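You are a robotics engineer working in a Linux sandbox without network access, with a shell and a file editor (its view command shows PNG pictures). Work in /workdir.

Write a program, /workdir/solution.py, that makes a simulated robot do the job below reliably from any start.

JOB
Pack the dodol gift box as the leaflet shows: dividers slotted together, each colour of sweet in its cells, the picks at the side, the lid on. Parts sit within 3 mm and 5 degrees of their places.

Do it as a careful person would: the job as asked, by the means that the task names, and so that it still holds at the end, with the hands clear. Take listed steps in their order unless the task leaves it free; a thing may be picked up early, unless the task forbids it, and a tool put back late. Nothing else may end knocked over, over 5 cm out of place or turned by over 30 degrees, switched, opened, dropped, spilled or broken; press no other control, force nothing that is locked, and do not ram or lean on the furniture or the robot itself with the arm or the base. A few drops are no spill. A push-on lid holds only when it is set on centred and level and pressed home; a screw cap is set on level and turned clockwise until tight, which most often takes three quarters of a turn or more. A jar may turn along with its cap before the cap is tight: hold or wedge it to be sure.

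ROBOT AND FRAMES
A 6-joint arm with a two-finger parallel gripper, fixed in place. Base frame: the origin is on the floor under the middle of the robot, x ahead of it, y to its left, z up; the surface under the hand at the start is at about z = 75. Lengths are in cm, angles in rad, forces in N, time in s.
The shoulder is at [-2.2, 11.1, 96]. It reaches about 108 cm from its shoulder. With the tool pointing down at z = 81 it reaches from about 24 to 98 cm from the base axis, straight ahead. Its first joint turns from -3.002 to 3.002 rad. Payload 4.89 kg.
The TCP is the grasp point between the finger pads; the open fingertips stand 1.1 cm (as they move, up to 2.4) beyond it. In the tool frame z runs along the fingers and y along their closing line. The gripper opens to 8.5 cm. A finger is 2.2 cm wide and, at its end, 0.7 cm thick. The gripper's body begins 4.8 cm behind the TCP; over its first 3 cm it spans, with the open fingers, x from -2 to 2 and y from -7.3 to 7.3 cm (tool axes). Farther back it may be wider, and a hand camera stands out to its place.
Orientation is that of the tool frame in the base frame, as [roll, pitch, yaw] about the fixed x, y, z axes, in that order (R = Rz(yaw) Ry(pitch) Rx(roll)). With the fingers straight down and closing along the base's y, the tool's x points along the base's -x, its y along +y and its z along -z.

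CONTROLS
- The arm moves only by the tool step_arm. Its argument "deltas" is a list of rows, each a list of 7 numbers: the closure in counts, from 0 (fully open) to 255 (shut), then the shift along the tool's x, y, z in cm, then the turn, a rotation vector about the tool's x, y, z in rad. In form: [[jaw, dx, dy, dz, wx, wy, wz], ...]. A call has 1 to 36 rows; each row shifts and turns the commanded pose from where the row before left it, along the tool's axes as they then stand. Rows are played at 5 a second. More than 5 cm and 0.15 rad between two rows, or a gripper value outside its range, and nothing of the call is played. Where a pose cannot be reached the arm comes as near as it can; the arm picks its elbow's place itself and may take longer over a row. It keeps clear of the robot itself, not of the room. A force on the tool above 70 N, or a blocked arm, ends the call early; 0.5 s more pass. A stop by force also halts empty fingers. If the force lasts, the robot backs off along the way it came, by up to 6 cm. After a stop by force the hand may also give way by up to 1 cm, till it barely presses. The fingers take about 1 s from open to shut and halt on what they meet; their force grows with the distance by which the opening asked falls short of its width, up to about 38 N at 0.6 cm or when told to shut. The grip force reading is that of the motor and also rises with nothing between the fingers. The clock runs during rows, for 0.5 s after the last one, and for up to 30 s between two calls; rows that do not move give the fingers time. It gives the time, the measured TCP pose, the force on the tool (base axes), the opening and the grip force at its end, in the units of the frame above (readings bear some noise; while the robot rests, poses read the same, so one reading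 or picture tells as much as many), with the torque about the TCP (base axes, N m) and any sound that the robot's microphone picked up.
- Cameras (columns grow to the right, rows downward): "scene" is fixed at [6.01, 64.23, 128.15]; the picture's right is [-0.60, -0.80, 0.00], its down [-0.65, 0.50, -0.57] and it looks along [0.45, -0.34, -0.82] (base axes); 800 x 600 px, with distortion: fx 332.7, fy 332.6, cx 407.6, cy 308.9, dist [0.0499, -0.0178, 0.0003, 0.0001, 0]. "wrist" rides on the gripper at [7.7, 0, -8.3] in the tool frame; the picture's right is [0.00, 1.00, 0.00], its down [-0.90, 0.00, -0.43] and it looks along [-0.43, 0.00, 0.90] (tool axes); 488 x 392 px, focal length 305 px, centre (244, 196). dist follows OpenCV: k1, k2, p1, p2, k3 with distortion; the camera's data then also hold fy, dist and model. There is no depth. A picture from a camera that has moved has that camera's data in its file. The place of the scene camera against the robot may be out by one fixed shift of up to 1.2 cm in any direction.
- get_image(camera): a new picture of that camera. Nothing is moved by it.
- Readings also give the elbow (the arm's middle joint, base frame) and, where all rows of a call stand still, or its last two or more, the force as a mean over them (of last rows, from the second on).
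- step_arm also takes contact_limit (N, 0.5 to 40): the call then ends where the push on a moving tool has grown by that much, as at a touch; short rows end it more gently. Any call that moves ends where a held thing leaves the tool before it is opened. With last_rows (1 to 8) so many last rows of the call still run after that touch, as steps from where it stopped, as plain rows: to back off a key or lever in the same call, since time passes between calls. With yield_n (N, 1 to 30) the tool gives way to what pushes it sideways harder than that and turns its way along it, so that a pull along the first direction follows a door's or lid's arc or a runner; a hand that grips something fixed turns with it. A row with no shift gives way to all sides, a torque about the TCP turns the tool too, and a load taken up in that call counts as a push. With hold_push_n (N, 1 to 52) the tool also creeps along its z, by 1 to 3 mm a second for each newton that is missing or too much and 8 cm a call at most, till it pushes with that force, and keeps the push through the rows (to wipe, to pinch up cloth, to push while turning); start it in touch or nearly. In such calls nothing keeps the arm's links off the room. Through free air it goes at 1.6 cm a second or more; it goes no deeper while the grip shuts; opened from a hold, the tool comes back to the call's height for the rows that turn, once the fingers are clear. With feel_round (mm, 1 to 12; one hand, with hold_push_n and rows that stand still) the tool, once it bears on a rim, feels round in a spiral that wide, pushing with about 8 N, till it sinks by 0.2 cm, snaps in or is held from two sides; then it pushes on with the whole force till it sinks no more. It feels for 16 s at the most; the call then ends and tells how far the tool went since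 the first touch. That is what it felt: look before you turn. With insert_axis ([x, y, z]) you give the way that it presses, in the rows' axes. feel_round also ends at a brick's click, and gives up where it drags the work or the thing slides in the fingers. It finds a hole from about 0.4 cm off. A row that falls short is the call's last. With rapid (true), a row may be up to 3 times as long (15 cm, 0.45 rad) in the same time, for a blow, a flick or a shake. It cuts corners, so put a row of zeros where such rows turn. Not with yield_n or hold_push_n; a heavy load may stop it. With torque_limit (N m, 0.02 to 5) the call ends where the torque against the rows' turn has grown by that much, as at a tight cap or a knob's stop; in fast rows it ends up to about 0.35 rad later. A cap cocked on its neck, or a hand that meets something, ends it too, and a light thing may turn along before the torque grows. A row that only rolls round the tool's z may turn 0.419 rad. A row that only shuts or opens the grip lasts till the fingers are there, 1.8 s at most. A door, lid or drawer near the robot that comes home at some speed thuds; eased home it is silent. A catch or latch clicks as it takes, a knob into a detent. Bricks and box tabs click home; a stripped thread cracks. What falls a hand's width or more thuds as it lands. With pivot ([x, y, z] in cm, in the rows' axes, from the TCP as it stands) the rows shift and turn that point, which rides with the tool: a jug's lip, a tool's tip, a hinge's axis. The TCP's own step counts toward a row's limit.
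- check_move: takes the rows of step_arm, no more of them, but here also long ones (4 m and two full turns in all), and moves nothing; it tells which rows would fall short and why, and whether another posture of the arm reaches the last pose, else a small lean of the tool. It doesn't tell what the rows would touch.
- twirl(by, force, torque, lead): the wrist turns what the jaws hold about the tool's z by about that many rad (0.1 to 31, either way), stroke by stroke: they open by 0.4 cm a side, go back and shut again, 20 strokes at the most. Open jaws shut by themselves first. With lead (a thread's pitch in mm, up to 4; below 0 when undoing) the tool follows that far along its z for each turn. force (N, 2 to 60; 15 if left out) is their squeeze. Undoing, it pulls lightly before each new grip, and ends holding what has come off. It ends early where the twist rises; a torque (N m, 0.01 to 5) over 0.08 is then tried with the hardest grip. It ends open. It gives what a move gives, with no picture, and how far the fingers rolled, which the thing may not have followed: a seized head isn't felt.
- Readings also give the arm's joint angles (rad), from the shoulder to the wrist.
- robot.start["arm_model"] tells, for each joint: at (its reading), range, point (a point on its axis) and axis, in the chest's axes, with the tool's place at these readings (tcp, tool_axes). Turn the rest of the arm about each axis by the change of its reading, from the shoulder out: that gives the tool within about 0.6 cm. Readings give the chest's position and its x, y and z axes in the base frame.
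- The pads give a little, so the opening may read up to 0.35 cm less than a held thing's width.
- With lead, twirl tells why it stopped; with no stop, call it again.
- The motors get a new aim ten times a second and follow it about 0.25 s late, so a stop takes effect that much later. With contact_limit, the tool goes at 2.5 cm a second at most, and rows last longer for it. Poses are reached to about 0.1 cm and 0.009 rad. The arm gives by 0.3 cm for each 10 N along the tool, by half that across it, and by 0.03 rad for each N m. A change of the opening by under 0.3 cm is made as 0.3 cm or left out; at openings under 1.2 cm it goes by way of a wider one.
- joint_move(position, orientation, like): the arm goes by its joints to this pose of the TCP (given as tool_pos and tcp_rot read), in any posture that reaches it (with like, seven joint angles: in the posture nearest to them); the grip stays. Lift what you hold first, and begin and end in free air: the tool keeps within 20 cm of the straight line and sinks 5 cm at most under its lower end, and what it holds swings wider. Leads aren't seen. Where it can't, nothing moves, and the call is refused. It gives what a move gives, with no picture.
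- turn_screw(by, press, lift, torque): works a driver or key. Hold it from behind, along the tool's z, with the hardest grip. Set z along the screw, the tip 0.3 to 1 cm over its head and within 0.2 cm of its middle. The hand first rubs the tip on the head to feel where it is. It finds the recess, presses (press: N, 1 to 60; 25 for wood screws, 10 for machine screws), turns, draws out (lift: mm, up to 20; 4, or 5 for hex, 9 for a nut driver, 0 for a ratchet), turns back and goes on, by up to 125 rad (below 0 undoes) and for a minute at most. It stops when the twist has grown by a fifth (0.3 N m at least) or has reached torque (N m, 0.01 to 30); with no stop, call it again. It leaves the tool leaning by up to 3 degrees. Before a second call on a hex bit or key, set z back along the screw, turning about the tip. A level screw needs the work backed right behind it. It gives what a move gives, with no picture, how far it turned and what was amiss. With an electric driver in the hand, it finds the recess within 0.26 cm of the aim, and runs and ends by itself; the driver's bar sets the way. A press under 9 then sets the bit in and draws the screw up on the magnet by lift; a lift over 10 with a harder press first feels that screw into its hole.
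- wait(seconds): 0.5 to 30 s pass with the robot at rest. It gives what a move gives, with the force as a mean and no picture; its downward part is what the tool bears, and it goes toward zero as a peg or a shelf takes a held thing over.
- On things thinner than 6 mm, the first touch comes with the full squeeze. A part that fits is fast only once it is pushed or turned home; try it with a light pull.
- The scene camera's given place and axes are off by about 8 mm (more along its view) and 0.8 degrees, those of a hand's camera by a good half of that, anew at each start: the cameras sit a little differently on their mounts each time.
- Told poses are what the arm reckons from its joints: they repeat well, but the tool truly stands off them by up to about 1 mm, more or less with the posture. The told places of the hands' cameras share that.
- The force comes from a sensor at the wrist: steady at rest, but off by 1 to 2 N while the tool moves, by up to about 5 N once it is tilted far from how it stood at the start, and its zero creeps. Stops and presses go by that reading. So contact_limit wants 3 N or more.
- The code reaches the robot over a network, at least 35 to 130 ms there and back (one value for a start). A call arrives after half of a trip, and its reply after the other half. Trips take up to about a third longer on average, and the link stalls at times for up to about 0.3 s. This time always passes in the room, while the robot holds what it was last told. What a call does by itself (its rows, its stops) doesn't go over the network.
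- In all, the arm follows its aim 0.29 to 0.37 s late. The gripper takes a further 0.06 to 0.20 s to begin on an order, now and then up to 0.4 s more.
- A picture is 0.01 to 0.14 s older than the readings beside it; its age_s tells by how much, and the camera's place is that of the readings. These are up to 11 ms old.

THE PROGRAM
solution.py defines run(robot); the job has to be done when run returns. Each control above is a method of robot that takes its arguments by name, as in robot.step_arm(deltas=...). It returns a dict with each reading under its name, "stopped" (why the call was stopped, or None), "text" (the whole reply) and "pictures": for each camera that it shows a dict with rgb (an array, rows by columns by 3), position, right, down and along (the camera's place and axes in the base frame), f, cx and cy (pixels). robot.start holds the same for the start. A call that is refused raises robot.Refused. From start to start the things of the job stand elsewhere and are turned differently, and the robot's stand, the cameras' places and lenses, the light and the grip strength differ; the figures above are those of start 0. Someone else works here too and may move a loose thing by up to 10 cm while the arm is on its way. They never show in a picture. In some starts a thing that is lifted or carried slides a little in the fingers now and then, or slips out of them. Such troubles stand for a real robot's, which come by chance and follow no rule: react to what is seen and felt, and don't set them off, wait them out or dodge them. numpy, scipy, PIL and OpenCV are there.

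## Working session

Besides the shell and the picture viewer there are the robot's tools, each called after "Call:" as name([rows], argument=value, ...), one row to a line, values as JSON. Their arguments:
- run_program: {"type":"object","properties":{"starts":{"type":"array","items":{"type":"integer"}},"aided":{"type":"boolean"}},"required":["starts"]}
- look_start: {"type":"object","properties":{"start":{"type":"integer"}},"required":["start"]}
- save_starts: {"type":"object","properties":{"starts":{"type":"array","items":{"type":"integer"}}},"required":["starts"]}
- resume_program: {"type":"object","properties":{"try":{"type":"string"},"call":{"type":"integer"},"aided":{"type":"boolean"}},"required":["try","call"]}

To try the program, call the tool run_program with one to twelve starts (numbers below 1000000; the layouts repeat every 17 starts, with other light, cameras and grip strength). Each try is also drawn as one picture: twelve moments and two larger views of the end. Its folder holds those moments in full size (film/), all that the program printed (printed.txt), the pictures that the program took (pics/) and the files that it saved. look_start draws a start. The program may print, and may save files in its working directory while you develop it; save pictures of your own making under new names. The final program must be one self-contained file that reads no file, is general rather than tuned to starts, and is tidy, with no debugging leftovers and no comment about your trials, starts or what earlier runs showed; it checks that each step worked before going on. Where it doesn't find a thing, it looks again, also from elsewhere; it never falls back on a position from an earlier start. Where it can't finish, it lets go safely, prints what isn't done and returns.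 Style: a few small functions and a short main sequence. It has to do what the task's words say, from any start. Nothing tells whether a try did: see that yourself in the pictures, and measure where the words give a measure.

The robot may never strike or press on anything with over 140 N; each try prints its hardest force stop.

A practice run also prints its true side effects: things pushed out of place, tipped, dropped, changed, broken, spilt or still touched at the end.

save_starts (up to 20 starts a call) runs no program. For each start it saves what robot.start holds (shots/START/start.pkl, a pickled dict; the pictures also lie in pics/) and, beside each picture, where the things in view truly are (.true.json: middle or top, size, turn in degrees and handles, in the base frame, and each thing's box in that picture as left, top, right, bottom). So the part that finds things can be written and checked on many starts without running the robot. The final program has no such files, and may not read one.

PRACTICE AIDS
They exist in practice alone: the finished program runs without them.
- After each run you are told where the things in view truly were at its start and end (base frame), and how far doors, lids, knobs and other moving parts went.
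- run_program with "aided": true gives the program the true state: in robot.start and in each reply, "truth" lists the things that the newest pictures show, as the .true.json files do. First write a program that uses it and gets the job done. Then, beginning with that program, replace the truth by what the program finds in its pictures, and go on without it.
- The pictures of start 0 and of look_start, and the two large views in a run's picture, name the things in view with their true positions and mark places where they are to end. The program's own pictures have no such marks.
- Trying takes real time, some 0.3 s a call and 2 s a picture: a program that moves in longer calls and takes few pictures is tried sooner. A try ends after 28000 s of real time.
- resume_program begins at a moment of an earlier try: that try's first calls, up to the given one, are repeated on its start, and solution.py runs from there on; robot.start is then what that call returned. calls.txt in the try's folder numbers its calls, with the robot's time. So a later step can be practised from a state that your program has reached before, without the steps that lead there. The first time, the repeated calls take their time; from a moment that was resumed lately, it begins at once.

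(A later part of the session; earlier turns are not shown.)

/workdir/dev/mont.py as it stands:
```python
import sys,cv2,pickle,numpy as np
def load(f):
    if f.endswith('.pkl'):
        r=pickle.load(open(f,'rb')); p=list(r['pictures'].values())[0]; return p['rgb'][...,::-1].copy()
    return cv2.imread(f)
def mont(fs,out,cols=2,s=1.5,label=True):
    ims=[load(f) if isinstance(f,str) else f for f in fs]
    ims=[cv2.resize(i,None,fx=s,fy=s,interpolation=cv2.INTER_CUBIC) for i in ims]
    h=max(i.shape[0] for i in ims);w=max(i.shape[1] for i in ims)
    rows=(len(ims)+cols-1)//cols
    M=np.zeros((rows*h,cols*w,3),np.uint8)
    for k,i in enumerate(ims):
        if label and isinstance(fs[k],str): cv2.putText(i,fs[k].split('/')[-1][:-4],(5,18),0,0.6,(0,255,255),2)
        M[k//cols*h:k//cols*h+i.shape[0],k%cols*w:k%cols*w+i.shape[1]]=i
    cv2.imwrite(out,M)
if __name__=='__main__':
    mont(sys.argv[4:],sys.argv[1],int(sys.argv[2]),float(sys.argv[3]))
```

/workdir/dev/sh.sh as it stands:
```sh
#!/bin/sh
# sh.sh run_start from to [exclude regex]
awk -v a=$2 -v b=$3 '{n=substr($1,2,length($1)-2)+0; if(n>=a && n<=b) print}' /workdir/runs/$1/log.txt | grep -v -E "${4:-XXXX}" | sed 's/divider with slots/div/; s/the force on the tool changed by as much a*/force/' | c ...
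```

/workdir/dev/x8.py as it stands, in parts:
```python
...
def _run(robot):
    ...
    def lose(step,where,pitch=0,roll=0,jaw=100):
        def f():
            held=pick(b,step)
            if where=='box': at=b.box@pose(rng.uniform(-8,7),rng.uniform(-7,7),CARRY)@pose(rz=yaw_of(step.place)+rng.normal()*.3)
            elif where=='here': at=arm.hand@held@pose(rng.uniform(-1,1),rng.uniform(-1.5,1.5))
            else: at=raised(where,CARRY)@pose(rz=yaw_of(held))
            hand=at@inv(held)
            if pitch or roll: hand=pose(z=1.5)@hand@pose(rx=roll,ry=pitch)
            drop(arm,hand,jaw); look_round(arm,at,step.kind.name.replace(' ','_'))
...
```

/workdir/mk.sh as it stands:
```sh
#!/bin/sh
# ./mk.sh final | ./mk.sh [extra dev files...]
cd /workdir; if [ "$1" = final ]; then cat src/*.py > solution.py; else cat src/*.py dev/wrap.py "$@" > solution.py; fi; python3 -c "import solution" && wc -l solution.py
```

Call:
run_program(starts=[1,3,7,9,5,8,10,13], aided=true)

```text
start 1: the program crashed; ended at 326 s after 145 calls; force stops 0; side effects: gift soursop2 is still touched; picture: runs/015_start1/film.png
truly, at the start (base frame, cm): red gift box middle [60.8, 13.2, 77.0], turned -173.0 degrees; slotted card divider middle [47.5, 44.2, 76.8], turned -91.0 degrees; slotted card divider middle [51.5, 44.1, 76.8], turned -91.0 degrees; slotted card divider middle [55.5, 44.0, 76.8], turned -91.0 degrees; slotted card divider middle [59.5, 43.9, 76.8], turned -91.0 degrees; brown soursop sweet middle [74.3, 54.4, 77.3], turned 58.0 degrees; brown soursop sweet middle [67.0, 58.6, 76.9], turned -64.0 degrees; brown soursop sweet middle [53.1, -5.5, 77.3], turned -112.0 degrees; green pandan sweet middle [71.5, 41.7, 77.3], turned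 -29.0 degrees; green pandan sweet middle [64.3, 48.2, 77.3], turned 123.0 degrees; green pandan sweet middle [43.7, -17.1, 77.3], turned -172.0 degrees; purple yam sweet middle [73.5, 33.3, 77.3], turned -130.0 degrees; purple yam sweet middle [64.7, 35.3, 77.3], turned 144.0 degrees; purple yam sweet middle [46.8, -28.8, 77.1], turned -113.0 degrees; bamboo pick packet middle [42.9, -4.9, 76.2], turned 97.0 degrees; window lid middle [64.4, -17.7, 77.9], turned -101.0 degrees
truly, at the end (base frame, cm): red gift box middle [60.9, 13.8, 77.0], turned -173.0 degrees; slotted card divider middle [62.5, 11.1, 76.4], turned -172.0 degrees; slotted card divider middle [61.8, 16.8, 76.4], turned -172.0 degrees; slotted card divider middle [57.1, 29.7, 78.4], turned -88.0 degrees; slotted card divider middle [64.9, 14.4, 76.4], turned -83.0 degrees; brown soursop sweet middle [74.3, 54.4, 77.3], turned 58.0 degrees; brown soursop sweet middle [67.0, 58.6, 76.9], turned -65.0 degrees; brown soursop sweet middle [53.0, -5.6, 81.9], turned -112.0 degrees; green pandan sweet middle [71.5, 41.7, 77.3], turned -29.0 degrees; green pandan sweet middle [64.3, 48.2, 77.3], turned 123.0 degrees; green pandan sweet middle [43.7, -17.1, 77.3], turned -172.0 degrees; purple yam sweet middle [73.5, 33.3, 77.3], turned -130.0 degrees; purple yam sweet middle [64.7, 35.3, 77.3], turned 144.0 degrees; purple yam sweet middle [46.8, -28.8, 77.1], turned -113.0 degrees; bamboo pick packet middle [42.9, -4.9, 76.2], turned 97.0 degrees; window lid middle [64.4, -17.7, 77.9], turned -101.0 degrees
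Traceback (most recent call last):
  File "solution.py", line 895, in run
    try: _run(_Proxy(robot))
         ~~~~^^^^^^^^^^^^^^^
  File "solution.py", line 934, in _run
    for k,i in enumerate((0,3,6)): lose(S[i],spots[k],pitch=1.0)
                                   ~~~~^^^^^^^^^^^^^^^^^^^^^^^^^
  File "solution.py", line 929, in lose
    attempt(f)
    ~~~~~~~^^^
  File "solution.py", line 916, in attempt
    try: f()
         ~^^
  File "solution.py", line 923, in f
    if where=='box': at=b.box@pose(rng.uniform(-8,7),rng.uniform(-7,7),CARRY)@pose(rz=yaw_of(step.place)+rng.normal()*.3)
       ^^^^^^^^^^^^
ValueError: The truth value of an array with more than one element is ambiguous. Use a.any() or a.all()

start 3: the program crashed; ended at 317 s after 137 calls; force stops 0; side effects: gift soursop2 is still touched; picture: runs/015_start3/film.png
truly, at the start (base frame, cm): red gift box middle [75.8, 5.9, 77.0], turned 180.0 degrees; slotted card divider middle [56.5, 38.7, 76.8], turned -90.0 degrees; slotted card divider middle [60.5, 38.7, 76.8], turned -90.0 degrees; slotted card divider middle [64.5, 38.7, 76.8], turned -90.0 degrees; slotted card divider middle [68.5, 38.7, 76.8], turned -90.0 degrees; brown soursop sweet middle [82.5, 51.4, 77.3], turned -91.0 degrees; brown soursop sweet middle [74.0, 47.2, 77.3], turned 51.0 degrees; brown soursop sweet middle [60.8, -12.3, 77.3], turned -169.0 degrees; green pandan sweet middle [84.7, 40.5, 77.3], turned -132.0 degrees; green pandan sweet middle [77.6, 39.3, 77.3], turned -169.0 degrees; green pandan sweet middle [54.1, -18.0, 77.3], turned -107.0 degrees; purple yam sweet middle [82.9, 19.9, 76.5], turned 57.0 degrees; purple yam sweet middle [78.6, 30.2, 77.3], turned 93.0 degrees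; purple yam sweet middle [54.7, -31.3, 77.3], turned -67.0 degrees; bamboo pick packet middle [51.0, -7.7, 76.2], turned -67.0 degrees; window lid middle [74.6, -21.1, 77.9], turned -91.0 degrees
truly, at the end (base frame, cm): red gift box middle [75.4, 6.3, 77.0], turned 180.0 degrees; slotted card divider middle [76.7, 3.4, 76.4], turned 180.0 degrees; slotted card divider middle [76.7, 9.1, 76.4], turned 180.0 degrees; slotted card divider middle [73.8, 6.3, 76.4], turned -90.0 degrees; slotted card divider middle [79.6, 6.3, 76.4], turned -90.0 degrees; brown soursop sweet middle [82.1, 51.4, 77.3], turned -92.0 degrees; brown soursop sweet middle [73.6, 47.2, 77.3], turned 51.0 degrees; brown soursop sweet middle [60.6, -12.5, 82.0], turned -169.0 degrees; green pandan sweet middle [84.2, 40.5, 77.3], turned -133.0 degrees; green pandan sweet middle [77.1, 39.3, 77.3], turned -170.0 degrees; green pandan sweet middle [54.1, -18.0, 77.3], turned -107.0 degrees; purple yam sweet middle [82.9, 19.9, 76.5], turned 57.0 degrees; purple yam sweet middle [78.1, 30.2, 77.3], turned 92.0 degrees; purple yam sweet middle [54.7, -31.3, 77.3], turned -67.0 degrees; bamboo pick packet middle [51.0, -7.7, 76.2], turned -67.0 degrees; window lid middle [74.6, -21.1, 77.9], turned -91.0 degrees
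Traceback (most recent call last):
  File "solution.py", line 895, in run
    try: _run(_Proxy(robot))
         ~~~~^^^^^^^^^^^^^^^
  File "solution.py", line 934, in _run
    for k,i in enumerate((0,3,6)): lose(S[i],spots[k],pitch=1.0)
                                   ~~~~^^^^^^^^^^^^^^^^^^^^^^^^^
  File "solution.py", line 929, in lose
    attempt(f)
    ~~~~~~~^^^
  File "solution.py", line 916, in attempt
    try: f()
         ~^^
  File "solution.py", line 923, in f
    if where=='box': at=b.box@pose(rng.uniform(-8,7),rng.uniform(-7,7),CARRY)@pose(rz=yaw_of(step.place)+rng.normal()*.3)
       ^^^^^^^^^^^^
ValueError: The truth value of an array with more than one element is ambiguous. Use a.any() or a.all()

start 7: the program crashed; ended at 383 s after 168 calls; force stops 0; side effects: gift soursop2 is still touched; picture: runs/015_start7/film.png
truly, at the start (base frame, cm): red gift box middle [70.4, 28.9, 77.0], turned -85.0 degrees; slotted card divider middle [56.5, 58.7, 76.8], turned -90.0 degrees; slotted card divider middle [60.5, 58.7, 76.8], turned -90.0 degrees; slotted card divider middle [64.5, 58.7, 76.8], turned -90.0 degrees; slotted card divider middle [68.5, 58.7, 76.8], turned -90.0 degrees; brown soursop sweet middle [83.2, 65.7, 77.3], turned 60.0 degrees; brown soursop sweet middle [76.2, 69.5, 77.3], turned 166.0 degrees; brown soursop sweet middle [59.5, 11.4, 77.3], turned 145.0 degrees; green pandan sweet middle [84.3, 57.7, 77.3], turned -168.0 degrees; green pandan sweet middle [74.0, 58.7, 77.3], turned 98.0 degrees; green pandan sweet middle [59.1, -6.9, 77.3], turned -17.0 degrees; purple yam sweet middle [78.7, 47.2, 77.3], turned -145.0 degrees; purple yam sweet middle [72.4, 44.0, 77.0], turned -74.0 degrees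; purple yam sweet middle [61.0, -14.3, 77.3], turned -21.0 degrees; bamboo pick packet middle [47.5, 4.8, 75.8], turned -126.0 degrees; window lid middle [76.3, 0.9, 77.9], turned -94.0 degrees
truly, at the end (base frame, cm): red gift box middle [70.5, 29.3, 77.0], turned -87.0 degrees; slotted card divider middle [73.2, 30.7, 76.4], turned -87.0 degrees; slotted card divider middle [67.6, 30.4, 76.4], turned -87.0 degrees; slotted card divider middle [70.5, 27.7, 76.4], turned -177.0 degrees; slotted card divider middle [70.2, 33.5, 76.4], turned -177.0 degrees; brown soursop sweet middle [83.2, 65.7, 77.3], turned 60.0 degrees; brown soursop sweet middle [76.2, 69.5, 77.3], turned 166.0 degrees; brown soursop sweet middle [59.4, 11.5, 82.1], turned 144.0 degrees; green pandan sweet middle [84.3, 57.7, 77.3], turned -168.0 degrees; green pandan sweet middle [74.0, 58.7, 77.3], turned 98.0 degrees; green pandan sweet middle [59.1, -6.9, 77.3], turned -17.0 degrees; purple yam sweet middle [78.7, 47.2, 77.3], turned -145.0 degrees; purple yam sweet middle [72.4, 44.0, 77.0], turned -74.0 degrees; purple yam sweet middle [61.0, -14.3, 77.3], turned -21.0 degrees; bamboo pick packet middle [47.5, 4.8, 75.8], turned -126.0 degrees; window lid middle [76.3, 0.9, 77.9], turned -94.0 degrees
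Traceback (most recent call last):
  File "solution.py", line 895, in run
    try: _run(_Proxy(robot))
         ~~~~^^^^^^^^^^^^^^^
  File "solution.py", line 934, in _run
    for k,i in enumerate((0,3,6)): lose(S[i],spots[k],pitch=1.0)
                                   ~~~~^^^^^^^^^^^^^^^^^^^^^^^^^
  File "solution.py", line 929, in lose
    attempt(f)
    ~~~~~~~^^^
  File "solution.py", line 916, in attempt
    try: f()
         ~^^
  File "solution.py", line 923, in f
    if where=='box': at=b.box@pose(rng.uniform(-8,7),rng.uniform(-7,7),CARRY)@pose(rz=yaw_of(step.place)+rng.normal()*.3)
       ^^^^^^^^^^^^
ValueError: The truth value of an array with more than one element is ambiguous. Use a.any() or a.all()

start 9: the program crashed; ended at 405 s after 171 calls; force stops 0; side effects: gift soursop2 is still touched; picture: runs/015_start9/film.png
truly, at the start (base frame, cm): red gift box middle [63.8, 13.7, 77.0], turned -93.0 degrees; slotted card divider middle [46.5, 43.7, 76.8], turned -90.0 degrees; slotted card divider middle [50.5, 43.7, 76.8], turned -90.0 degrees; slotted card divider middle [54.5, 43.7, 76.8], turned -90.0 degrees; slotted card divider middle [58.5, 43.7, 76.8], turned -90.0 degrees; brown soursop sweet middle [72.8, 53.3, 77.3], turned -22.0 degrees; brown soursop sweet middle [62.4, 51.2, 77.3], turned 162.0 degrees; brown soursop sweet middle [51.4, -2.0, 77.1], turned 157.0 degrees; green pandan sweet middle [71.0, 43.7, 77.3], turned -43.0 degrees; green pandan sweet middle [64.0, 43.7, 77.3], turned 98.0 degrees; green pandan sweet middle [51.0, -16.2, 77.3], turned -121.0 degrees; purple yam sweet middle [67.9, 34.7, 77.3], turned 104.0 degrees; purple yam sweet middle [61.9, 27.9, 76.5], turned 11.0 degrees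; purple yam sweet middle [45.0, -31.0, 76.9], turned 168.0 degrees; bamboo pick packet middle [42.6, -2.9, 76.4], turned 117.0 degrees; window lid middle [65.0, -16.2, 77.9], turned -90.0 degrees
truly, at the end (base frame, cm): red gift box middle [63.4, 12.9, 77.0], turned -94.0 degrees; slotted card divider middle [66.3, 14.0, 76.4], turned -94.0 degrees; slotted card divider middle [59.1, 14.4, 75.5], turned -94.0 degrees; slotted card divider middle [63.3, 11.4, 76.6], turned 176.0 degrees; slotted card divider middle [63.7, 17.0, 76.6], turned 176.0 degrees; brown soursop sweet middle [73.0, 53.3, 77.3], turned -22.0 degrees; brown soursop sweet middle [62.6, 51.2, 77.3], turned 162.0 degrees; brown soursop sweet middle [51.3, 0.0, 81.5], turned 156.0 degrees; green pandan sweet middle [71.2, 43.7, 77.3], turned -43.0 degrees; green pandan sweet middle [64.2, 43.7, 77.3], turned 98.0 degrees; green pandan sweet middle [51.0, -16.2, 77.3], turned -121.0 degrees; purple yam sweet middle [68.1, 34.7, 77.3], turned 104.0 degrees; purple yam sweet middle [61.9, 27.9, 76.5], turned 11.0 degrees; bamboo pick packet middle [42.6, -2.9, 76.4], turned 117.0 degrees; window lid middle [65.0, -16.2, 77.9], turned -90.0 degrees; gift box parts board middle [59.5, -16.2, 75.4], turned -90.0 degrees
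Traceback (most recent call last):
  File "solution.py", line 895, in run
    try: _run(_Proxy(robot))
         ~~~~^^^^^^^^^^^^^^^
  File "solution.py", line 934, in _run
    for k,i in enumerate((0,3,6)): lose(S[i],spots[k],pitch=1.0)
                                   ~~~~^^^^^^^^^^^^^^^^^^^^^^^^^
  File "solution.py", line 929, in lose
    attempt(f)
    ~~~~~~~^^^
  File "solution.py", line 916, in attempt
    try: f()
         ~^^
  File "solution.py", line 923, in f
    if where=='box': at=b.box@pose(rng.uniform(-8,7),rng.uniform(-7,7),CARRY)@pose(rz=yaw_of(step.place)+rng.normal()*.3)
       ^^^^^^^^^^^^
ValueError: The truth value of an array with more than one element is ambiguous. Use a.any() or a.all()

start 5: the program crashed; ended at 178 s after 86 calls; force stops 0; side effects: gift divider2 is still touched; picture: runs/015_start5/film.png
truly, at the start (base frame, cm): red gift box middle [53.3, 20.2, 77.0], turned 117.0 degrees; slotted card divider middle [47.0, 52.4, 76.8], turned -91.0 degrees; slotted card divider middle [51.0, 52.4, 76.8], turned -91.0 degrees; slotted card divider middle [55.0, 52.3, 76.8], turned -91.0 degrees; slotted card divider middle [59.0, 52.3, 76.8], turned -91.0 degrees; brown soursop sweet middle [71.6, 60.6, 77.3], turned -91.0 degrees; brown soursop sweet middle [64.6, 60.7, 77.3], turned 50.0 degrees; brown soursop sweet middle [52.7, -0.7, 77.3], turned -163.0 degrees; green pandan sweet middle [72.4, 54.3, 77.3], turned -144.0 degrees; green pandan sweet middle [64.8, 50.8, 77.3], turned 86.0 degrees; green pandan sweet middle [51.3, -11.6, 77.3], turned -122.0 degrees; purple yam sweet middle [70.0, 23.0, 76.5], turned -25.0 degrees; purple yam sweet middle [64.2, 37.8, 77.0], turned 106.0 degrees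; purple yam sweet middle [38.0, -16.6, 76.5], turned -121.0 degrees; bamboo pick packet middle [40.9, -3.8, 76.3], turned 126.0 degrees; window lid middle [65.3, -11.9, 77.9], turned -91.0 degrees
truly, at the end (base frame, cm): red gift box middle [53.3, 20.2, 77.0], turned 117.0 degrees; slotted card divider middle [47.1, 51.9, 76.4], turned -90.0 degrees; slotted card divider middle [46.2, 25.1, 79.3], turned 128.0 degrees; slotted card divider middle [53.7, 51.9, 81.6], turned -92.0 degrees; slotted card divider middle [57.8, 51.8, 76.8], turned -91.0 degrees; brown soursop sweet middle [70.5, 60.0, 77.3], turned -91.0 degrees; brown soursop sweet middle [63.6, 60.2, 77.3], turned 50.0 degrees; brown soursop sweet middle [52.7, -0.7, 77.3], turned -163.0 degrees; green pandan sweet middle [71.2, 53.7, 77.3], turned -145.0 degrees; green pandan sweet middle [63.6, 50.3, 77.3], turned 85.0 degrees; green pandan sweet middle [51.3, -11.6, 77.3], turned -122.0 degrees; purple yam sweet middle [70.0, 23.0, 76.5], turned -25.0 degrees; purple yam sweet middle [63.9, 37.4, 77.1], turned 108.0 degrees; purple yam sweet middle [38.0, -16.6, 76.5], turned -121.0 degrees; bamboo pick packet middle [40.9, -3.8, 76.3], turned 126.0 degrees; window lid middle [65.3, -11.9, 77.9], turned -91.0 degrees
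Traceback (most recent call last):
  File "solution.py", line 895, in run
    try: _run(_Proxy(robot))
         ~~~~^^^^^^^^^^^^^^^
  File "solution.py", line 939, in _run
    lose(STEPS[0],'here',jaw=170); lose(STEPS[0],'box',jaw=170); lose(STEPS[2],spots[0],roll=.3,jaw=170); lose(STEPS[2],'box',roll=.2,jaw=170)
                                                                 ~~~~^^^^^^^^^^^^^^^^^^^^^^^^^^^^^^^^^^^
  File "solution.py", line 929, in lose
    attempt(f)
    ~~~~~~~^^^
  File "solution.py", line 916, in attempt
    try: f()
         ~^^
  File "solution.py", line 923, in f
    if where=='box': at=b.box@pose(rng.uniform(-8,7),rng.uniform(-7,7),CARRY)@pose(rz=yaw_of(step.place)+rng.normal()*.3)
       ^^^^^^^^^^^^
ValueError: The truth value of an array with more than one element is ambiguous. Use a.any() or a.all()

start 8: the program crashed; ended at 170 s after 86 calls; force stops 0; side effects: gift divider2 is still touched; picture: runs/015_start8/film.png
truly, at the start (base frame, cm): red gift box middle [67.4, 19.1, 77.0], turned 158.0 degrees; slotted card divider middle [51.5, 48.7, 76.8], turned -90.0 degrees; slotted card divider middle [55.5, 48.7, 76.8], turned -90.0 degrees; slotted card divider middle [59.5, 48.7, 76.8], turned -90.0 degrees; slotted card divider middle [63.5, 48.7, 76.8], turned -90.0 degrees; brown soursop sweet middle [79.2, 62.9, 77.1], turned 125.0 degrees; brown soursop sweet middle [69.1, 63.0, 77.1], turned 13.0 degrees; brown soursop sweet middle [56.1, -1.5, 77.3], turned 17.0 degrees; green pandan sweet middle [71.0, 55.1, 77.3], turned 52.0 degrees; green pandan sweet middle [69.0, 48.7, 77.3], turned 98.0 degrees; green pandan sweet middle [55.7, -15.1, 77.3], turned -6.0 degrees; purple yam sweet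 middle [77.6, 39.8, 77.3], turned 144.0 degrees; purple yam sweet middle [69.0, 40.2, 77.3], turned 145.0 degrees; purple yam sweet middle [48.5, -24.4, 77.0], turned 122.0 degrees; bamboo pick packet middle [43.2, -4.2, 76.3], turned 171.0 degrees; window lid middle [74.3, -16.6, 77.8], turned 94.0 degrees
truly, at the end (base frame, cm): red gift box middle [67.4, 19.1, 77.0], turned 158.0 degrees; slotted card divider middle [50.6, 48.7, 76.8], turned -91.0 degrees; slotted card divider middle [58.9, 18.3, 78.4], turned 176.0 degrees; slotted card divider middle [59.5, 48.7, 81.5], turned -91.0 degrees; slotted card divider middle [63.5, 48.7, 76.8], turned -90.0 degrees; brown soursop sweet middle [79.2, 62.9, 77.1], turned 125.0 degrees; brown soursop sweet middle [69.1, 63.0, 77.1], turned 13.0 degrees; brown soursop sweet middle [56.1, -1.5, 77.3], turned 17.0 degrees; green pandan sweet middle [71.0, 55.1, 77.3], turned 52.0 degrees; green pandan sweet middle [69.0, 48.7, 77.3], turned 98.0 degrees; green pandan sweet middle [55.7, -15.1, 77.3], turned -6.0 degrees; purple yam sweet middle [77.6, 39.8, 77.3], turned 144.0 degrees; purple yam sweet middle [69.0, 40.2, 77.3], turned 145.0 degrees; purple yam sweet middle [48.5, -24.4, 77.0], turned 122.0 degrees; bamboo pick packet middle [43.2, -4.2, 76.3], turned 171.0 degrees; window lid middle [74.3, -16.6, 77.8], turned 94.0 degrees
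Traceback (most recent call last):
  File "solution.py", line 895, in run
    try: _run(_Proxy(robot))
         ~~~~^^^^^^^^^^^^^^^
  File "solution.py", line 939, in _run
    lose(STEPS[0],'here',jaw=170); lose(STEPS[0],'box',jaw=170); lose(STEPS[2],spots[0],roll=.3,jaw=170); lose(STEPS[2],'box',roll=.2,jaw=170)
                                                                 ~~~~^^^^^^^^^^^^^^^^^^^^^^^^^^^^^^^^^^^
  File "solution.py", line 929, in lose
    attempt(f)
    ~~~~~~~^^^
  File "solution.py", line 916, in attempt
    try: f()
         ~^^
  File "solution.py", line 923, in f
    if where=='box': at=b.box@pose(rng.uniform(-8,7),rng.uniform(-7,7),CARRY)@pose(rz=yaw_of(step.place)+rng.normal()*.3)
       ^^^^^^^^^^^^
ValueError: The truth value of an array with more than one element is ambiguous. Use a.any() or a.all()

start 10: the program crashed; ended at 175 s after 86 calls; force stops 0; side effects: gift divider2 is still touched; picture: runs/015_start10/film.png
truly, at the start (base frame, cm): red gift box middle [66.9, 11.8, 77.0], turned 13.0 degrees; slotted card divider middle [51.1, 38.1, 76.8], turned -87.0 degrees; slotted card divider middle [55.1, 38.3, 76.8], turned -87.0 degrees; slotted card divider middle [59.1, 38.4, 76.8], turned -87.0 degrees; slotted card divider middle [63.1, 38.6, 76.8], turned -87.0 degrees; brown soursop sweet middle [76.7, 49.1, 77.3], turned 105.0 degrees; brown soursop sweet middle [67.1, 46.8, 77.3], turned -1.0 degrees; brown soursop sweet middle [57.4, -13.4, 77.3], turned -170.0 degrees; green pandan sweet middle [78.3, 41.3, 77.3], turned -82.0 degrees; green pandan sweet middle [69.0, 37.6, 77.3], turned -157.0 degrees; green pandan sweet middle [41.3, -13.1, 76.5], turned -60.0 degrees; purple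 yam sweet middle [77.2, 26.9, 77.3], turned 60.0 degrees; purple yam sweet middle [69.0, 30.4, 77.3], turned 148.0 degrees; purple yam sweet middle [43.7, -25.0, 76.5], turned -50.0 degrees; bamboo pick packet middle [56.3, -32.5, 76.6], turned -79.0 degrees; window lid middle [71.0, -22.4, 77.9], turned -92.0 degrees
truly, at the end (base frame, cm): red gift box middle [66.9, 11.8, 77.0], turned 13.0 degrees; slotted card divider middle [48.2, 38.2, 76.0], turned -87.0 degrees; slotted card divider middle [59.2, 38.4, 81.5], turned -87.0 degrees; slotted card divider middle [63.2, 38.6, 76.8], turned -87.0 degrees; brown soursop sweet middle [76.7, 49.1, 77.3], turned 106.0 degrees; brown soursop sweet middle [67.1, 46.8, 77.3], turned -1.0 degrees; brown soursop sweet middle [57.4, -13.4, 77.3], turned -170.0 degrees; green pandan sweet middle [78.4, 41.4, 77.3], turned -81.0 degrees; green pandan sweet middle [69.1, 37.6, 77.3], turned -157.0 degrees; green pandan sweet middle [41.3, -13.1, 76.5], turned -60.0 degrees; purple yam sweet middle [69.1, 30.4, 77.3], turned 148.0 degrees; purple yam sweet middle [43.7, -25.0, 76.5], turned -50.0 degrees; bamboo pick packet middle [56.3, -32.5, 76.6], turned -79.0 degrees; window lid middle [71.0, -22.4, 77.9], turned -92.0 degrees; gift box parts board middle [64.2, 38.7, 75.8], turned -87.0 degrees; gift box leaflet middle [93.1, 11.4, 88.3], turned -90.0 degrees
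Traceback (most recent call last):
  File "solution.py", line 895, in run
    try: _run(_Proxy(robot))
         ~~~~^^^^^^^^^^^^^^^
  File "solution.py", line 939, in _run
    lose(STEPS[0],'here',jaw=170); lose(STEPS[0],'box',jaw=170); lose(STEPS[2],spots[0],roll=.3,jaw=170); lose(STEPS[2],'box',roll=.2,jaw=170)
                                                                 ~~~~^^^^^^^^^^^^^^^^^^^^^^^^^^^^^^^^^^^
  File "solution.py", line 929, in lose
    attempt(f)
    ~~~~~~~^^^
  File "solution.py", line 916, in attempt
    try: f()
         ~^^
  File "solution.py", line 923, in f
    if where=='box': at=b.box@pose(rng.uniform(-8,7),rng.uniform(-7,7),CARRY)@pose(rz=yaw_of(step.place)+rng.normal()*.3)
       ^^^^^^^^^^^^
ValueError: The truth value of an array with more than one element is ambiguous. Use a.any() or a.all()

start 13: the program crashed; ended at 175 s after 86 calls; force stops 0; side effects: gift divider2 is still touched; picture: runs/015_start13/film.png
truly, at the start (base frame, cm): red gift box middle [59.5, 15.7, 77.0], turned -6.0 degrees; slotted card divider middle [47.7, 43.6, 76.8], turned -90.0 degrees; slotted card divider middle [51.7, 43.6, 76.8], turned -90.0 degrees; slotted card divider middle [55.7, 43.6, 76.8], turned -90.0 degrees; slotted card divider middle [59.7, 43.6, 76.8], turned -90.0 degrees; brown soursop sweet middle [75.2, 51.7, 77.3], turned 0.0 degrees; brown soursop sweet middle [65.2, 52.1, 77.3], turned 51.0 degrees; brown soursop sweet middle [51.8, -4.0, 77.3], turned -165.0 degrees; green pandan sweet middle [73.5, 40.5, 77.3], turned -103.0 degrees; green pandan sweet middle [64.1, 42.0, 77.3], turned 152.0 degrees; green pandan sweet middle [53.6, -16.7, 77.3], turned 9.0 degrees; purple yam sweet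 middle [73.8, 33.3, 77.3], turned 98.0 degrees; purple yam sweet middle [65.2, 31.3, 77.3], turned -60.0 degrees; purple yam sweet middle [51.2, -25.2, 77.3], turned 130.0 degrees; bamboo pick packet middle [44.2, -4.6, 76.5], turned 113.0 degrees; window lid middle [66.2, -11.9, 77.9], turned -87.0 degrees
truly, at the end (base frame, cm): red gift box middle [59.5, 15.7, 77.0], turned -6.0 degrees; slotted card divider middle [45.6, 44.2, 75.9], turned -91.0 degrees; slotted card divider middle [60.9, 14.0, 76.7], turned 151.0 degrees; slotted card divider middle [55.9, 43.6, 81.5], turned -90.0 degrees; slotted card divider middle [59.8, 43.6, 76.8], turned -90.0 degrees; brown soursop sweet middle [75.3, 51.7, 77.3], turned 0.0 degrees; brown soursop sweet middle [65.3, 52.1, 77.3], turned 51.0 degrees; brown soursop sweet middle [51.8, -4.0, 77.3], turned -165.0 degrees; green pandan sweet middle [64.2, 42.0, 77.3], turned 152.0 degrees; green pandan sweet middle [53.6, -16.7, 77.3], turned 9.0 degrees; purple yam sweet middle [65.3, 31.3, 77.3], turned -60.0 degrees; purple yam sweet middle [51.2, -25.2, 77.3], turned 130.0 degrees; bamboo pick packet middle [44.2, -4.6, 76.5], turned 113.0 degrees; window lid middle [66.2, -11.9, 77.9], turned -87.0 degrees; gift box parts board middle [60.8, 43.6, 75.8], turned -90.0 degrees; gift box leaflet middle [88.7, 13.8, 88.3], turned -91.0 degrees
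Traceback (most recent call last):
  File "solution.py", line 895, in run
    try: _run(_Proxy(robot))
         ~~~~^^^^^^^^^^^^^^^
  File "solution.py", line 939, in _run
    lose(STEPS[0],'here',jaw=170); lose(STEPS[0],'box',jaw=170); lose(STEPS[2],spots[0],roll=.3,jaw=170); lose(STEPS[2],'box',roll=.2,jaw=170)
                                                                 ~~~~^^^^^^^^^^^^^^^^^^^^^^^^^^^^^^^^^^^
  File "solution.py", line 929, in lose
    attempt(f)
    ~~~~~~~^^^
  File "solution.py", line 916, in attempt
    try: f()
         ~^^
  File "solution.py", line 923, in f
    if where=='box': at=b.box@pose(rng.uniform(-8,7),rng.uniform(-7,7),CARRY)@pose(rz=yaw_of(step.place)+rng.normal()*.3)
       ^^^^^^^^^^^^
ValueError: The truth value of an array with more than one element is ambiguous. Use a.any() or a.all()
```

```bash
cd /workdir && sed -i "s/if where=='box':/if isinstance(where,str) and where=='box':/; s/elif where=='here':/elif isinstance(where,str):/" dev/x8.py && ./mk.sh dev/x8.py && for s in 1 3 7 9 5 8 10 13; do echo == $s; grep -E "STOP|MISHAP|ROUND|DONE|SOUND|shake|grip 156" runs/015_start$s/log.txt | sed 's/divider with slots/div/; s/the force on the tool changed by as much a*/force/'| cut -c1-130; done
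```

```text
944 solution.py
== 1
[43] shake_down z 4.68 F [0.7, 0.2, 0.5] T [-0.04, 0.1, 0.0]
[47] pack DONE div up ===========
[68]   STOP stopped in row 20: force t 173.9 [61.03, 16.42, 80.35] F [0.7, 0.8, 1.6] T [-0.18, 0.06, 0.0] gap 0.29
[68] shake_down z 5.35 F [0.7, 0.8, 1.6] T [-0.18, 0.06, 0.0]
[69]   STOP stopped in row 3: force t 175.0 [61.02, 16.42, 80.35] F [0.8, 0.8, 0.8] T [-0.13, -0.03, 0.0] gap 0.29
[79] shake_down z 4.60 F [0.1, 0.1, 0.4] T [-0.04, 0.01, 0.0]
[83] pack DONE div up ===========
[96]   STOP stopped in row 20: the held thing left the tool; the command t 230.7 [57.67, 25.95, 83.74] F [0.4, 1.4, -0.3] T [-0.23
[96] MISHAP in pack a move was stopped
[108] ROUND slip [102, 105, 108] [57.7, 26.0]
[129] shake_down z 4.70 F [0.4, 1.5, 0.1] T [-0.17, 0.05, 0.02]
[133] pack DONE div down ===========
[143] grip 156 gap 3.82 10.7N t 323.8 [52.59, -5.81, 79.02]
== 3
[43] shake_down z 4.50 F [0.8, 0.1, 0.1] T [0.0, 0.08, 0.0]
[47] pack DONE div up ===========
[69] shake_down z 4.69 F [0.3, 0.7, 0.4] T [-0.04, 0.05, 0.0]
[73] pack DONE div up ===========
[95] shake_down z 4.63 F [0.6, 0.6, -0.4] T [-0.06, 0.05, 0.02]
[99] pack DONE div down ===========
[121] shake_down z 4.66 F [0.9, 0.4, -0.2] T [-0.06, 0.08, 0.0]
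[125] pack DONE div down ===========
[135] grip 156 gap 3.8 20.8N t 314.5 [60.17, -12.16, 78.9]
== 7
[43] shake_down z 4.65 F [-0.3, 0.6, 0.1] T [-0.08, -0.04, -0.02]
[47] pack DONE div up ===========
[68] shake_down z 4.87 F [0.5, 2.0, 4.7] T [0.32, 0.09, 0.03]
[69]   STOP stopped in row 3: force t 171.3 [67.86, 29.33, 79.74] F [-0.2, -0.6, 2.2] T [0.17, 0.01, 0.03] gap 0.27
[79] shake_down z 4.81 F [0.4, 0.0, -0.2] T [0.02, 0.06, -0.02]
[80]   STOP stopped in row 5: force t 198.7 [67.68, 29.6, 78.92] F [-0.1, 0.3, -0.1] T [-0.03, -0.01, -0.02] gap 0.27
[83] pack DONE div up ===========
[105] shake_down z 4.83 F [2.6, 1.9, 6.5] T [-0.14, 0.39, -0.05]
[106]   STOP stopped in row 3: force t 253.9 [69.8, 27.43, 79.73] F [-0.6, 0.1, 2.0] T [0.0, 0.14, -0.02] gap 0.27
[116] shake_down z 4.65 F [-0.9, -0.5, 0.9] T [0.09, -0.08, -0.01]
[120] pack DONE div down ===========
[141] shake_down z 5.02 F [1.7, -2.4, 8.4] T [-0.14, 0.49, 0.05]
[142]   STOP stopped in row 4: force t 335.3 [69.5, 33.18, 79.56] F [0.5, 0.2, 0.3] T [-0.01, 0.08, -0.03] gap 0.27
[152] shake_down z 4.64 F [0.1, -0.6, 0.6] T [0.01, 0.0, -0.01]
[156] pack DONE div down ===========
[166] grip 156 gap 3.74 15.3N t 380.7 [59.05, 11.2, 78.8]
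== 9
[43] shake_down z 4.55 F [0.1, -0.7, -0.1] T [0.12, 0.02, -0.01]
[44]   STOP stopped in row 4: force t 126.1 [66.79, 13.7, 78.91] F [-0.2, -0.2, -0.1] T [0.05, -0.04, 0.01] gap 0.28
[47] pack DONE div up ===========
[69]   STOP stopped in row 10: force t 180.4 [61.24, 13.91, 80.36] F [0.3, -0.4, 1.2] T [0.1, -0.05, -0.03] gap 0.28
[69] shake_down z 5.36 F [0.3, -0.4, 1.2] T [0.1, -0.05, -0.03]
[70]   STOP stopped in row 3: force t 181.5 [61.22, 13.92, 80.36] F [0.1, 0.0, 0.8] T [0.02, -0.05, -0.01] gap 0.28
[80]   STOP stopped in row 21: force t 207.0 [61.17, 13.92, 80.34] F [0.0, 0.4, 1.2] T [0.0, -0.05, 0.03] gap 0.28
[80] shake_down z 5.34 F [0.0, 0.4, 1.2] T [0.0, -0.05, 0.03]
[81]   STOP stopped in row 3: force t 208.1 [61.16, 13.91, 80.34] F [0.1, 0.2, 0.0] T [0.02, -0.05, -0.02] gap 0.28
[91]   STOP stopped in row 21: force t 233.6 [61.11, 13.86, 80.36] F [0.4, -0.1, 1.1] T [-0.13, -0.01, 0.03] gap 0.28
[91] shake_down z 5.36 F [0.4, -0.1, 1.1] T [-0.13, -0.01, 0.03]
[92]   STOP stopped in row 3: force t 234.7 [61.1, 13.86, 80.36] F [0.2, -0.1, -0.2] T [0.05, -0.01, -0.02] gap 0.28
[93] MISHAP in pack the div up does not go in
[118] shake_down z 5.02 F [2.9, 2.5, 9.6] T [0.14, 0.62, -0.14]
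[119]   STOP stopped in row 3: force t 296.1 [62.81, 11.24, 79.87] F [0.5, -0.1, 0.7] T [0.07, 0.06, 0.0] gap 0.28
[129] shake_down z 4.58 F [0.6, 0.1, -0.2] T [0.01, 0.02, 0.01]
[130]   STOP stopped in row 4: force t 323.8 [62.76, 11.31, 78.83] F [-0.1, -0.1, 0.3] T [0.02, -0.02, 0.01] gap 0.28
[133] pack DONE div down ===========
[155] shake_down z 4.51 F [0.4, -0.4, -0.2] T [0.09, 0.04, 0.01]
[156]   STOP stopped in row 4: force t 382.6 [62.86, 17.0, 78.94] F [0.4, 0.1, 0.9] T [-0.01, 0.03, 0.02] gap 0.28
[159] pack DONE div down ===========
[169] grip 156 gap 3.75 20.3N t 402.4 [51.34, -1.55, 78.66]
== 5
[47] ROUND divider_with_slots_up [41, 44, 47] [45.9, 52.8]
[56]   STOP stopped in row 17: force t 124.4 [50.25, 51.68, 79.28] F [-0.1, 1.6, 2.8] T [-0.05, 0.02, -0.08] gap 2.07
[74] ROUND divider_with_slots_up [68, 71, 74] [45.8, 22.6]
== 8
[47] ROUND divider_with_slots_up [41, 44, 47] [52.8, 48.4]
[74] ROUND divider_with_slots_up [68, 71, 74] [59.1, 17.2]
== 10
[47] ROUND divider_with_slots_up [41, 44, 47] [51.3, 37.9]
[74] ROUND divider_with_slots_up [68, 71, 74] [62.1, 8.7]
== 13
[47] ROUND divider_with_slots_up [41, 44, 47] [49.2, 42.8]
[74] ROUND divider_with_slots_up [68, 71, 74] [63.0, 12.5]
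```

```bash
cd /workdir && dev/sh.sh 015_start9 17 94 "measure|fit fit" | cut -c1-140; cat dev/lib.py | head -60
```

```text
[21]   fit calibrate box [15, 17, 19, 21] 0.94 moved (0.24 -0.44 0.00 | 0.0 0.0 -0.1) at (63.92 13.71 75.00 | -0.0 -0.0 -93.1)
[21] survey lid 65,-16 0.96; divider 47,44 0.92; divider 51,44 0.91; divider 59,44 0.87; divider 55,44 0.87; divider 65,-18 0.60; packet  42
[28]   fit pick div up [25, 28] 0.88 moved (-0.00 -0.04 0.05 | -0.7 0.2 0.1) at 
[28]   fit pick div up [28] 0.81 moved (-0.00 -0.00 0.00 | -0.0 0.0 -0.0) at 
[30] feel short 0.12 z 4.14 F [0.0, 0.0, -0.2]
[31] grip 255 gap 0.28 27.2N t 89.0 [46.64, 42.83, 79.12]
[33]   fit in_hand div up [33] 0.97 moved (-0.27 -0.04 0.00 | -0.0 0.0 -0.1)
[33] pick div up held (1.13 0.00 -3.30 | 0.3 0.1 179.7)
[36]   fit in_hand div up [36] 0.96 moved (0.14 -0.02 0.00 | -0.0 0.0 0.2)
[36]   fit track_box box [36] 0.88 moved (-0.05 -0.01 0.00 | 0.0 0.0 0.1)
[38] feel short 0.02 z 6.29 F [0.2, -0.4, 0.4]
[39] feel short 0.07 z 6.30 F [0.2, -0.4, 0.0]
[40]   fit in_hand div up [40] 0.94 moved (-0.14 -0.00 -0.00 | 0.0 -0.0 0.0)
[40]   fit track_box box [40] 0.88 moved (-0.01 -0.01 0.00 | 0.0 0.0 0.0)
[41] feel short 0.20 z 6.07 F [-0.3, 0.3, -0.2]
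[43] shake_down z 4.55 F [0.1, -0.7, -0.1] T [0.12, 0.02, -0.01]
[44]   STOP stopped in row 4: force t 126.1 [66.79, 13.7, 78.91] F [-0.2, -0.2, -0.1] T [0.05, -0.04, 0.01] gap 0.28
[44] feel short 0.41 z 3.91 F [-0.2, -0.2, -0.1]
[47]   fit track_box box [47] 0.88 moved (0.27 0.09 0.00 | 0.0 0.0 0.2)
[47]   fit check div up [47] 0.95 moved (-0.02 0.03 0.00 | 0.0 0.0 -0.1) at 
[47] pack DONE div up ===========
[54]   fit pick div up [51, 54] 0.87 moved (-0.00 -0.05 0.09 | -0.3 0.0 0.0) at 
[54]   fit pick div up [54] 0.79 moved (-0.00 -0.00 0.00 | 0.0 0.0 -0.0) at 
[56] feel short 0.03 z 4.07 F [0.1, 0.3, 0.5]
[57] grip 255 gap 0.28 27.3N t 149.0 [50.68, 42.85, 79.05]
[59]   fit in_hand div up [59] 0.97 moved (-0.22 -0.08 0.00 | 0.0 0.0 -0.0)
[59] pick div up held (1.06 0.03 -3.21 | -0.3 0.1 179.9)
[62]   fit in_hand div up [62] 0.97 moved (0.13 -0.01 0.00 | -0.0 -0.0 0.1)
[62]   fit track_box box [62] 0.89 moved (0.02 0.02 0.00 | 0.0 0.0 0.0)
[64] feel short 0.05 z 6.23 F [-0.2, -0.1, 0.3]
[65] feel short 0.06 z 6.25 F [0.4, -0.5, 0.1]
[66]   fit in_hand div up [66] 0.97 moved (-0.13 0.01 0.00 | 0.0 -0.0 -0.1)
[66]   fit track_box box [66] 0.82 moved (-0.01 0.00 0.00 | 0.0 0.0 -0.2)
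[67] feel short 0.20 z 5.94 F [-0.1, -0.3, 0.1]
[69]   STOP stopped in row 10: force t 180.4 [61.24, 13.91, 80.36] F [0.3, -0.4, 1.2] T [0.1, -0.05, -0.03] gap 0.28
[69] shake_down z 5.36 F [0.3, -0.4, 1.2] T [0.1, -0.05, -0.03]
[70]   STOP stopped in row 3: force t 181.5 [61.22, 13.92, 80.36] F [0.1, 0.0, 0.8] T [0.02, -0.05, -0.01] gap 0.28
[70] feel short 1.94 z 5.36 F [0.1, 0.0, 0.8]
[73]   fit in_hand div up [73] 0.98 moved (0.13 -0.01 0.00 | -0.0 0.0 0.0)
[73]   fit track_box box [73] 0.84 moved (0.16 -0.04 0.00 | 0.0 0.0 0.5)
[75] feel short 0.07 z 6.20 F [-0.2, -0.3, -0.1]
[76] feel short 0.10 z 6.19 F [0.2, -0.4, 0.0]
[77]   fit in_hand div up [77] 0.95 moved (-0.00 0.01 0.00 | 0.0 0.0 -0.1)
[77]   fit track_box box [77] 0.84 moved (-0.02 -0.00 0.00 | 0.0 0.0 -0.1)
[78] feel short 0.19 z 6.00 F [0.3, -0.4, 0.3]
[80]   STOP stopped in row 21: force t 207.0 [61.17, 13.92, 80.34] F [0.0, 0.4, 1.2] T [0.0, -0.05, 0.03] gap 0.28
[80] shake_down z 5.34 F [0.0, 0.4, 1.2] T [0.0, -0.05, 0.03]
[81]   STOP stopped in row 3: force t 208.1 [61.16, 13.91, 80.34] F [0.1, 0.2, 0.0] T [0.02, -0.05, -0.02] gap 0.28
[81] feel short 1.93 z 5.34 F [0.1, 0.2, 0.0]
[84]   fit in_hand div up [84] 0.97 moved (0.13 -0.00 0.00 | 0.0 0.0 0.1)
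[84]   fit track_box box [84] 0.85 moved (0.09 -0.07 0.00 | 0.0 0.0 -0.2)
[86] feel short 0.10 z 6.27 F [0.1, -0.4, 0.0]
[87] feel short 0.07 z 6.27 F [0.4, 0.2, -0.3]
[88]   fit in_hand div up [88] 0.97 moved (0.00 0.01 0.00 | 0.0 0.0 -0.2)
[88]   fit track_box box [88] 0.84 moved (-0.03 0.01 0.00 | 0.0 0.0 -0.0)
[89] feel short 0.16 z 5.98 F [0.1, 0.2, 0.2]
[91]   STOP stopped in row 21: force t 233.6 [61.11, 13.86, 80.36] F [0.4, -0.1, 1.1] T [-0.13, -0.01, 0.03] gap 0.28
[91] shake_down z 5.36 F [0.4, -0.1, 1.1] T [-0.13, -0.01, 0.03]
[92]   STOP stopped in row 3: force t 234.7 [61.1, 13.86, 80.36] F [0.2, -0.1, -0.2] T [0.05, -0.01, -0.02] gap 0.28
[92] feel short 1.94 z 5.36 F [0.2, -0.1, -0.2]
[93] MISHAP in pack the div up does not go in
import sys,glob,pickle,time,os
for f in sorted(glob.glob('/workdir/src/[a-z]_*.py')): exec(compile(open(f).read(),f,'exec'))
sys.path.insert(0,'/workdir/dev')
from mont import mont
NOM=np.eye(4); NOM[:3,:3]=np.array([[0,1,0],[-0.9023,0,-0.4311],[-0.4311,0,0.9023]]).T; NOM[:3,3]=[7.7,0,-8.3]
def tool_of(r):
    m=pose(*r['tool_pos']); m[:3,:3]=Rotation.from_euler('xyz',r['tcp_rot']).as_matrix(); return m@pose(ry=np.pi)
_Camera=Camera
def Camera(): return _Camera(inv(NOM)@FLIP)
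def view(f,cam,gap=None):
    r=pickle.load(open(f,'rb')); v=View(r['pictures']['wrist'],r['arm']['finger_gap'] if 'arm' in r else gap,cam)
    v.truth=r.get('truth'); v.name=f; return v
def tpose(t):
    h=t['size'][2]/2
    return pose(*t['centre'],0,0,np.radians(t['yaw']))@pose(z=-h)
def truths(views):
    T=[]
    for v in views:
        for t in v.truth or []:
            if not any(q['name']==t['name'] and norm(np.subtract(q['centre'],t['centre']))<1 for q in T): T.append(t)
    return T
def draw(v,model,at,s=2,crop=None,gain=1.0):
    im=cv2.resize(np.clip(v.raw*v.camera.gain*gain,0,255).astype(np.uint8)[...,::-1].copy(),None,fx=s,fy=s,interpolation=cv2.INTER_CUBIC)
    if model is not None:
        pts,uv,n,c=outline(model,at,v)
        for u in uv: cv2.circle(im,tuple(np.round((u+.5)*s-.5).astype(int).tolist()),1,(255,255,0),-1)
    if crop:
        c=np.round(v.pixels(moved(at,np.array([[0,0,1.5]])))[0]*s).astype(int); k=int(crop*s)
        im=cv2.copyMakeBorder(im,k,k,k,k,0); c=np.clip(c,0,[488*s,392*s]); im=im[c[1]:c[1]+2*k,c[0]:c[0]+2*k]
    return im
DIRS=[d for d in sorted(glob.glob('/workdir/runs/00[89]_*')) if not d.endswith('32')]
np.set_printoptions(suppress=True,linewidth=160,precision=3)
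```

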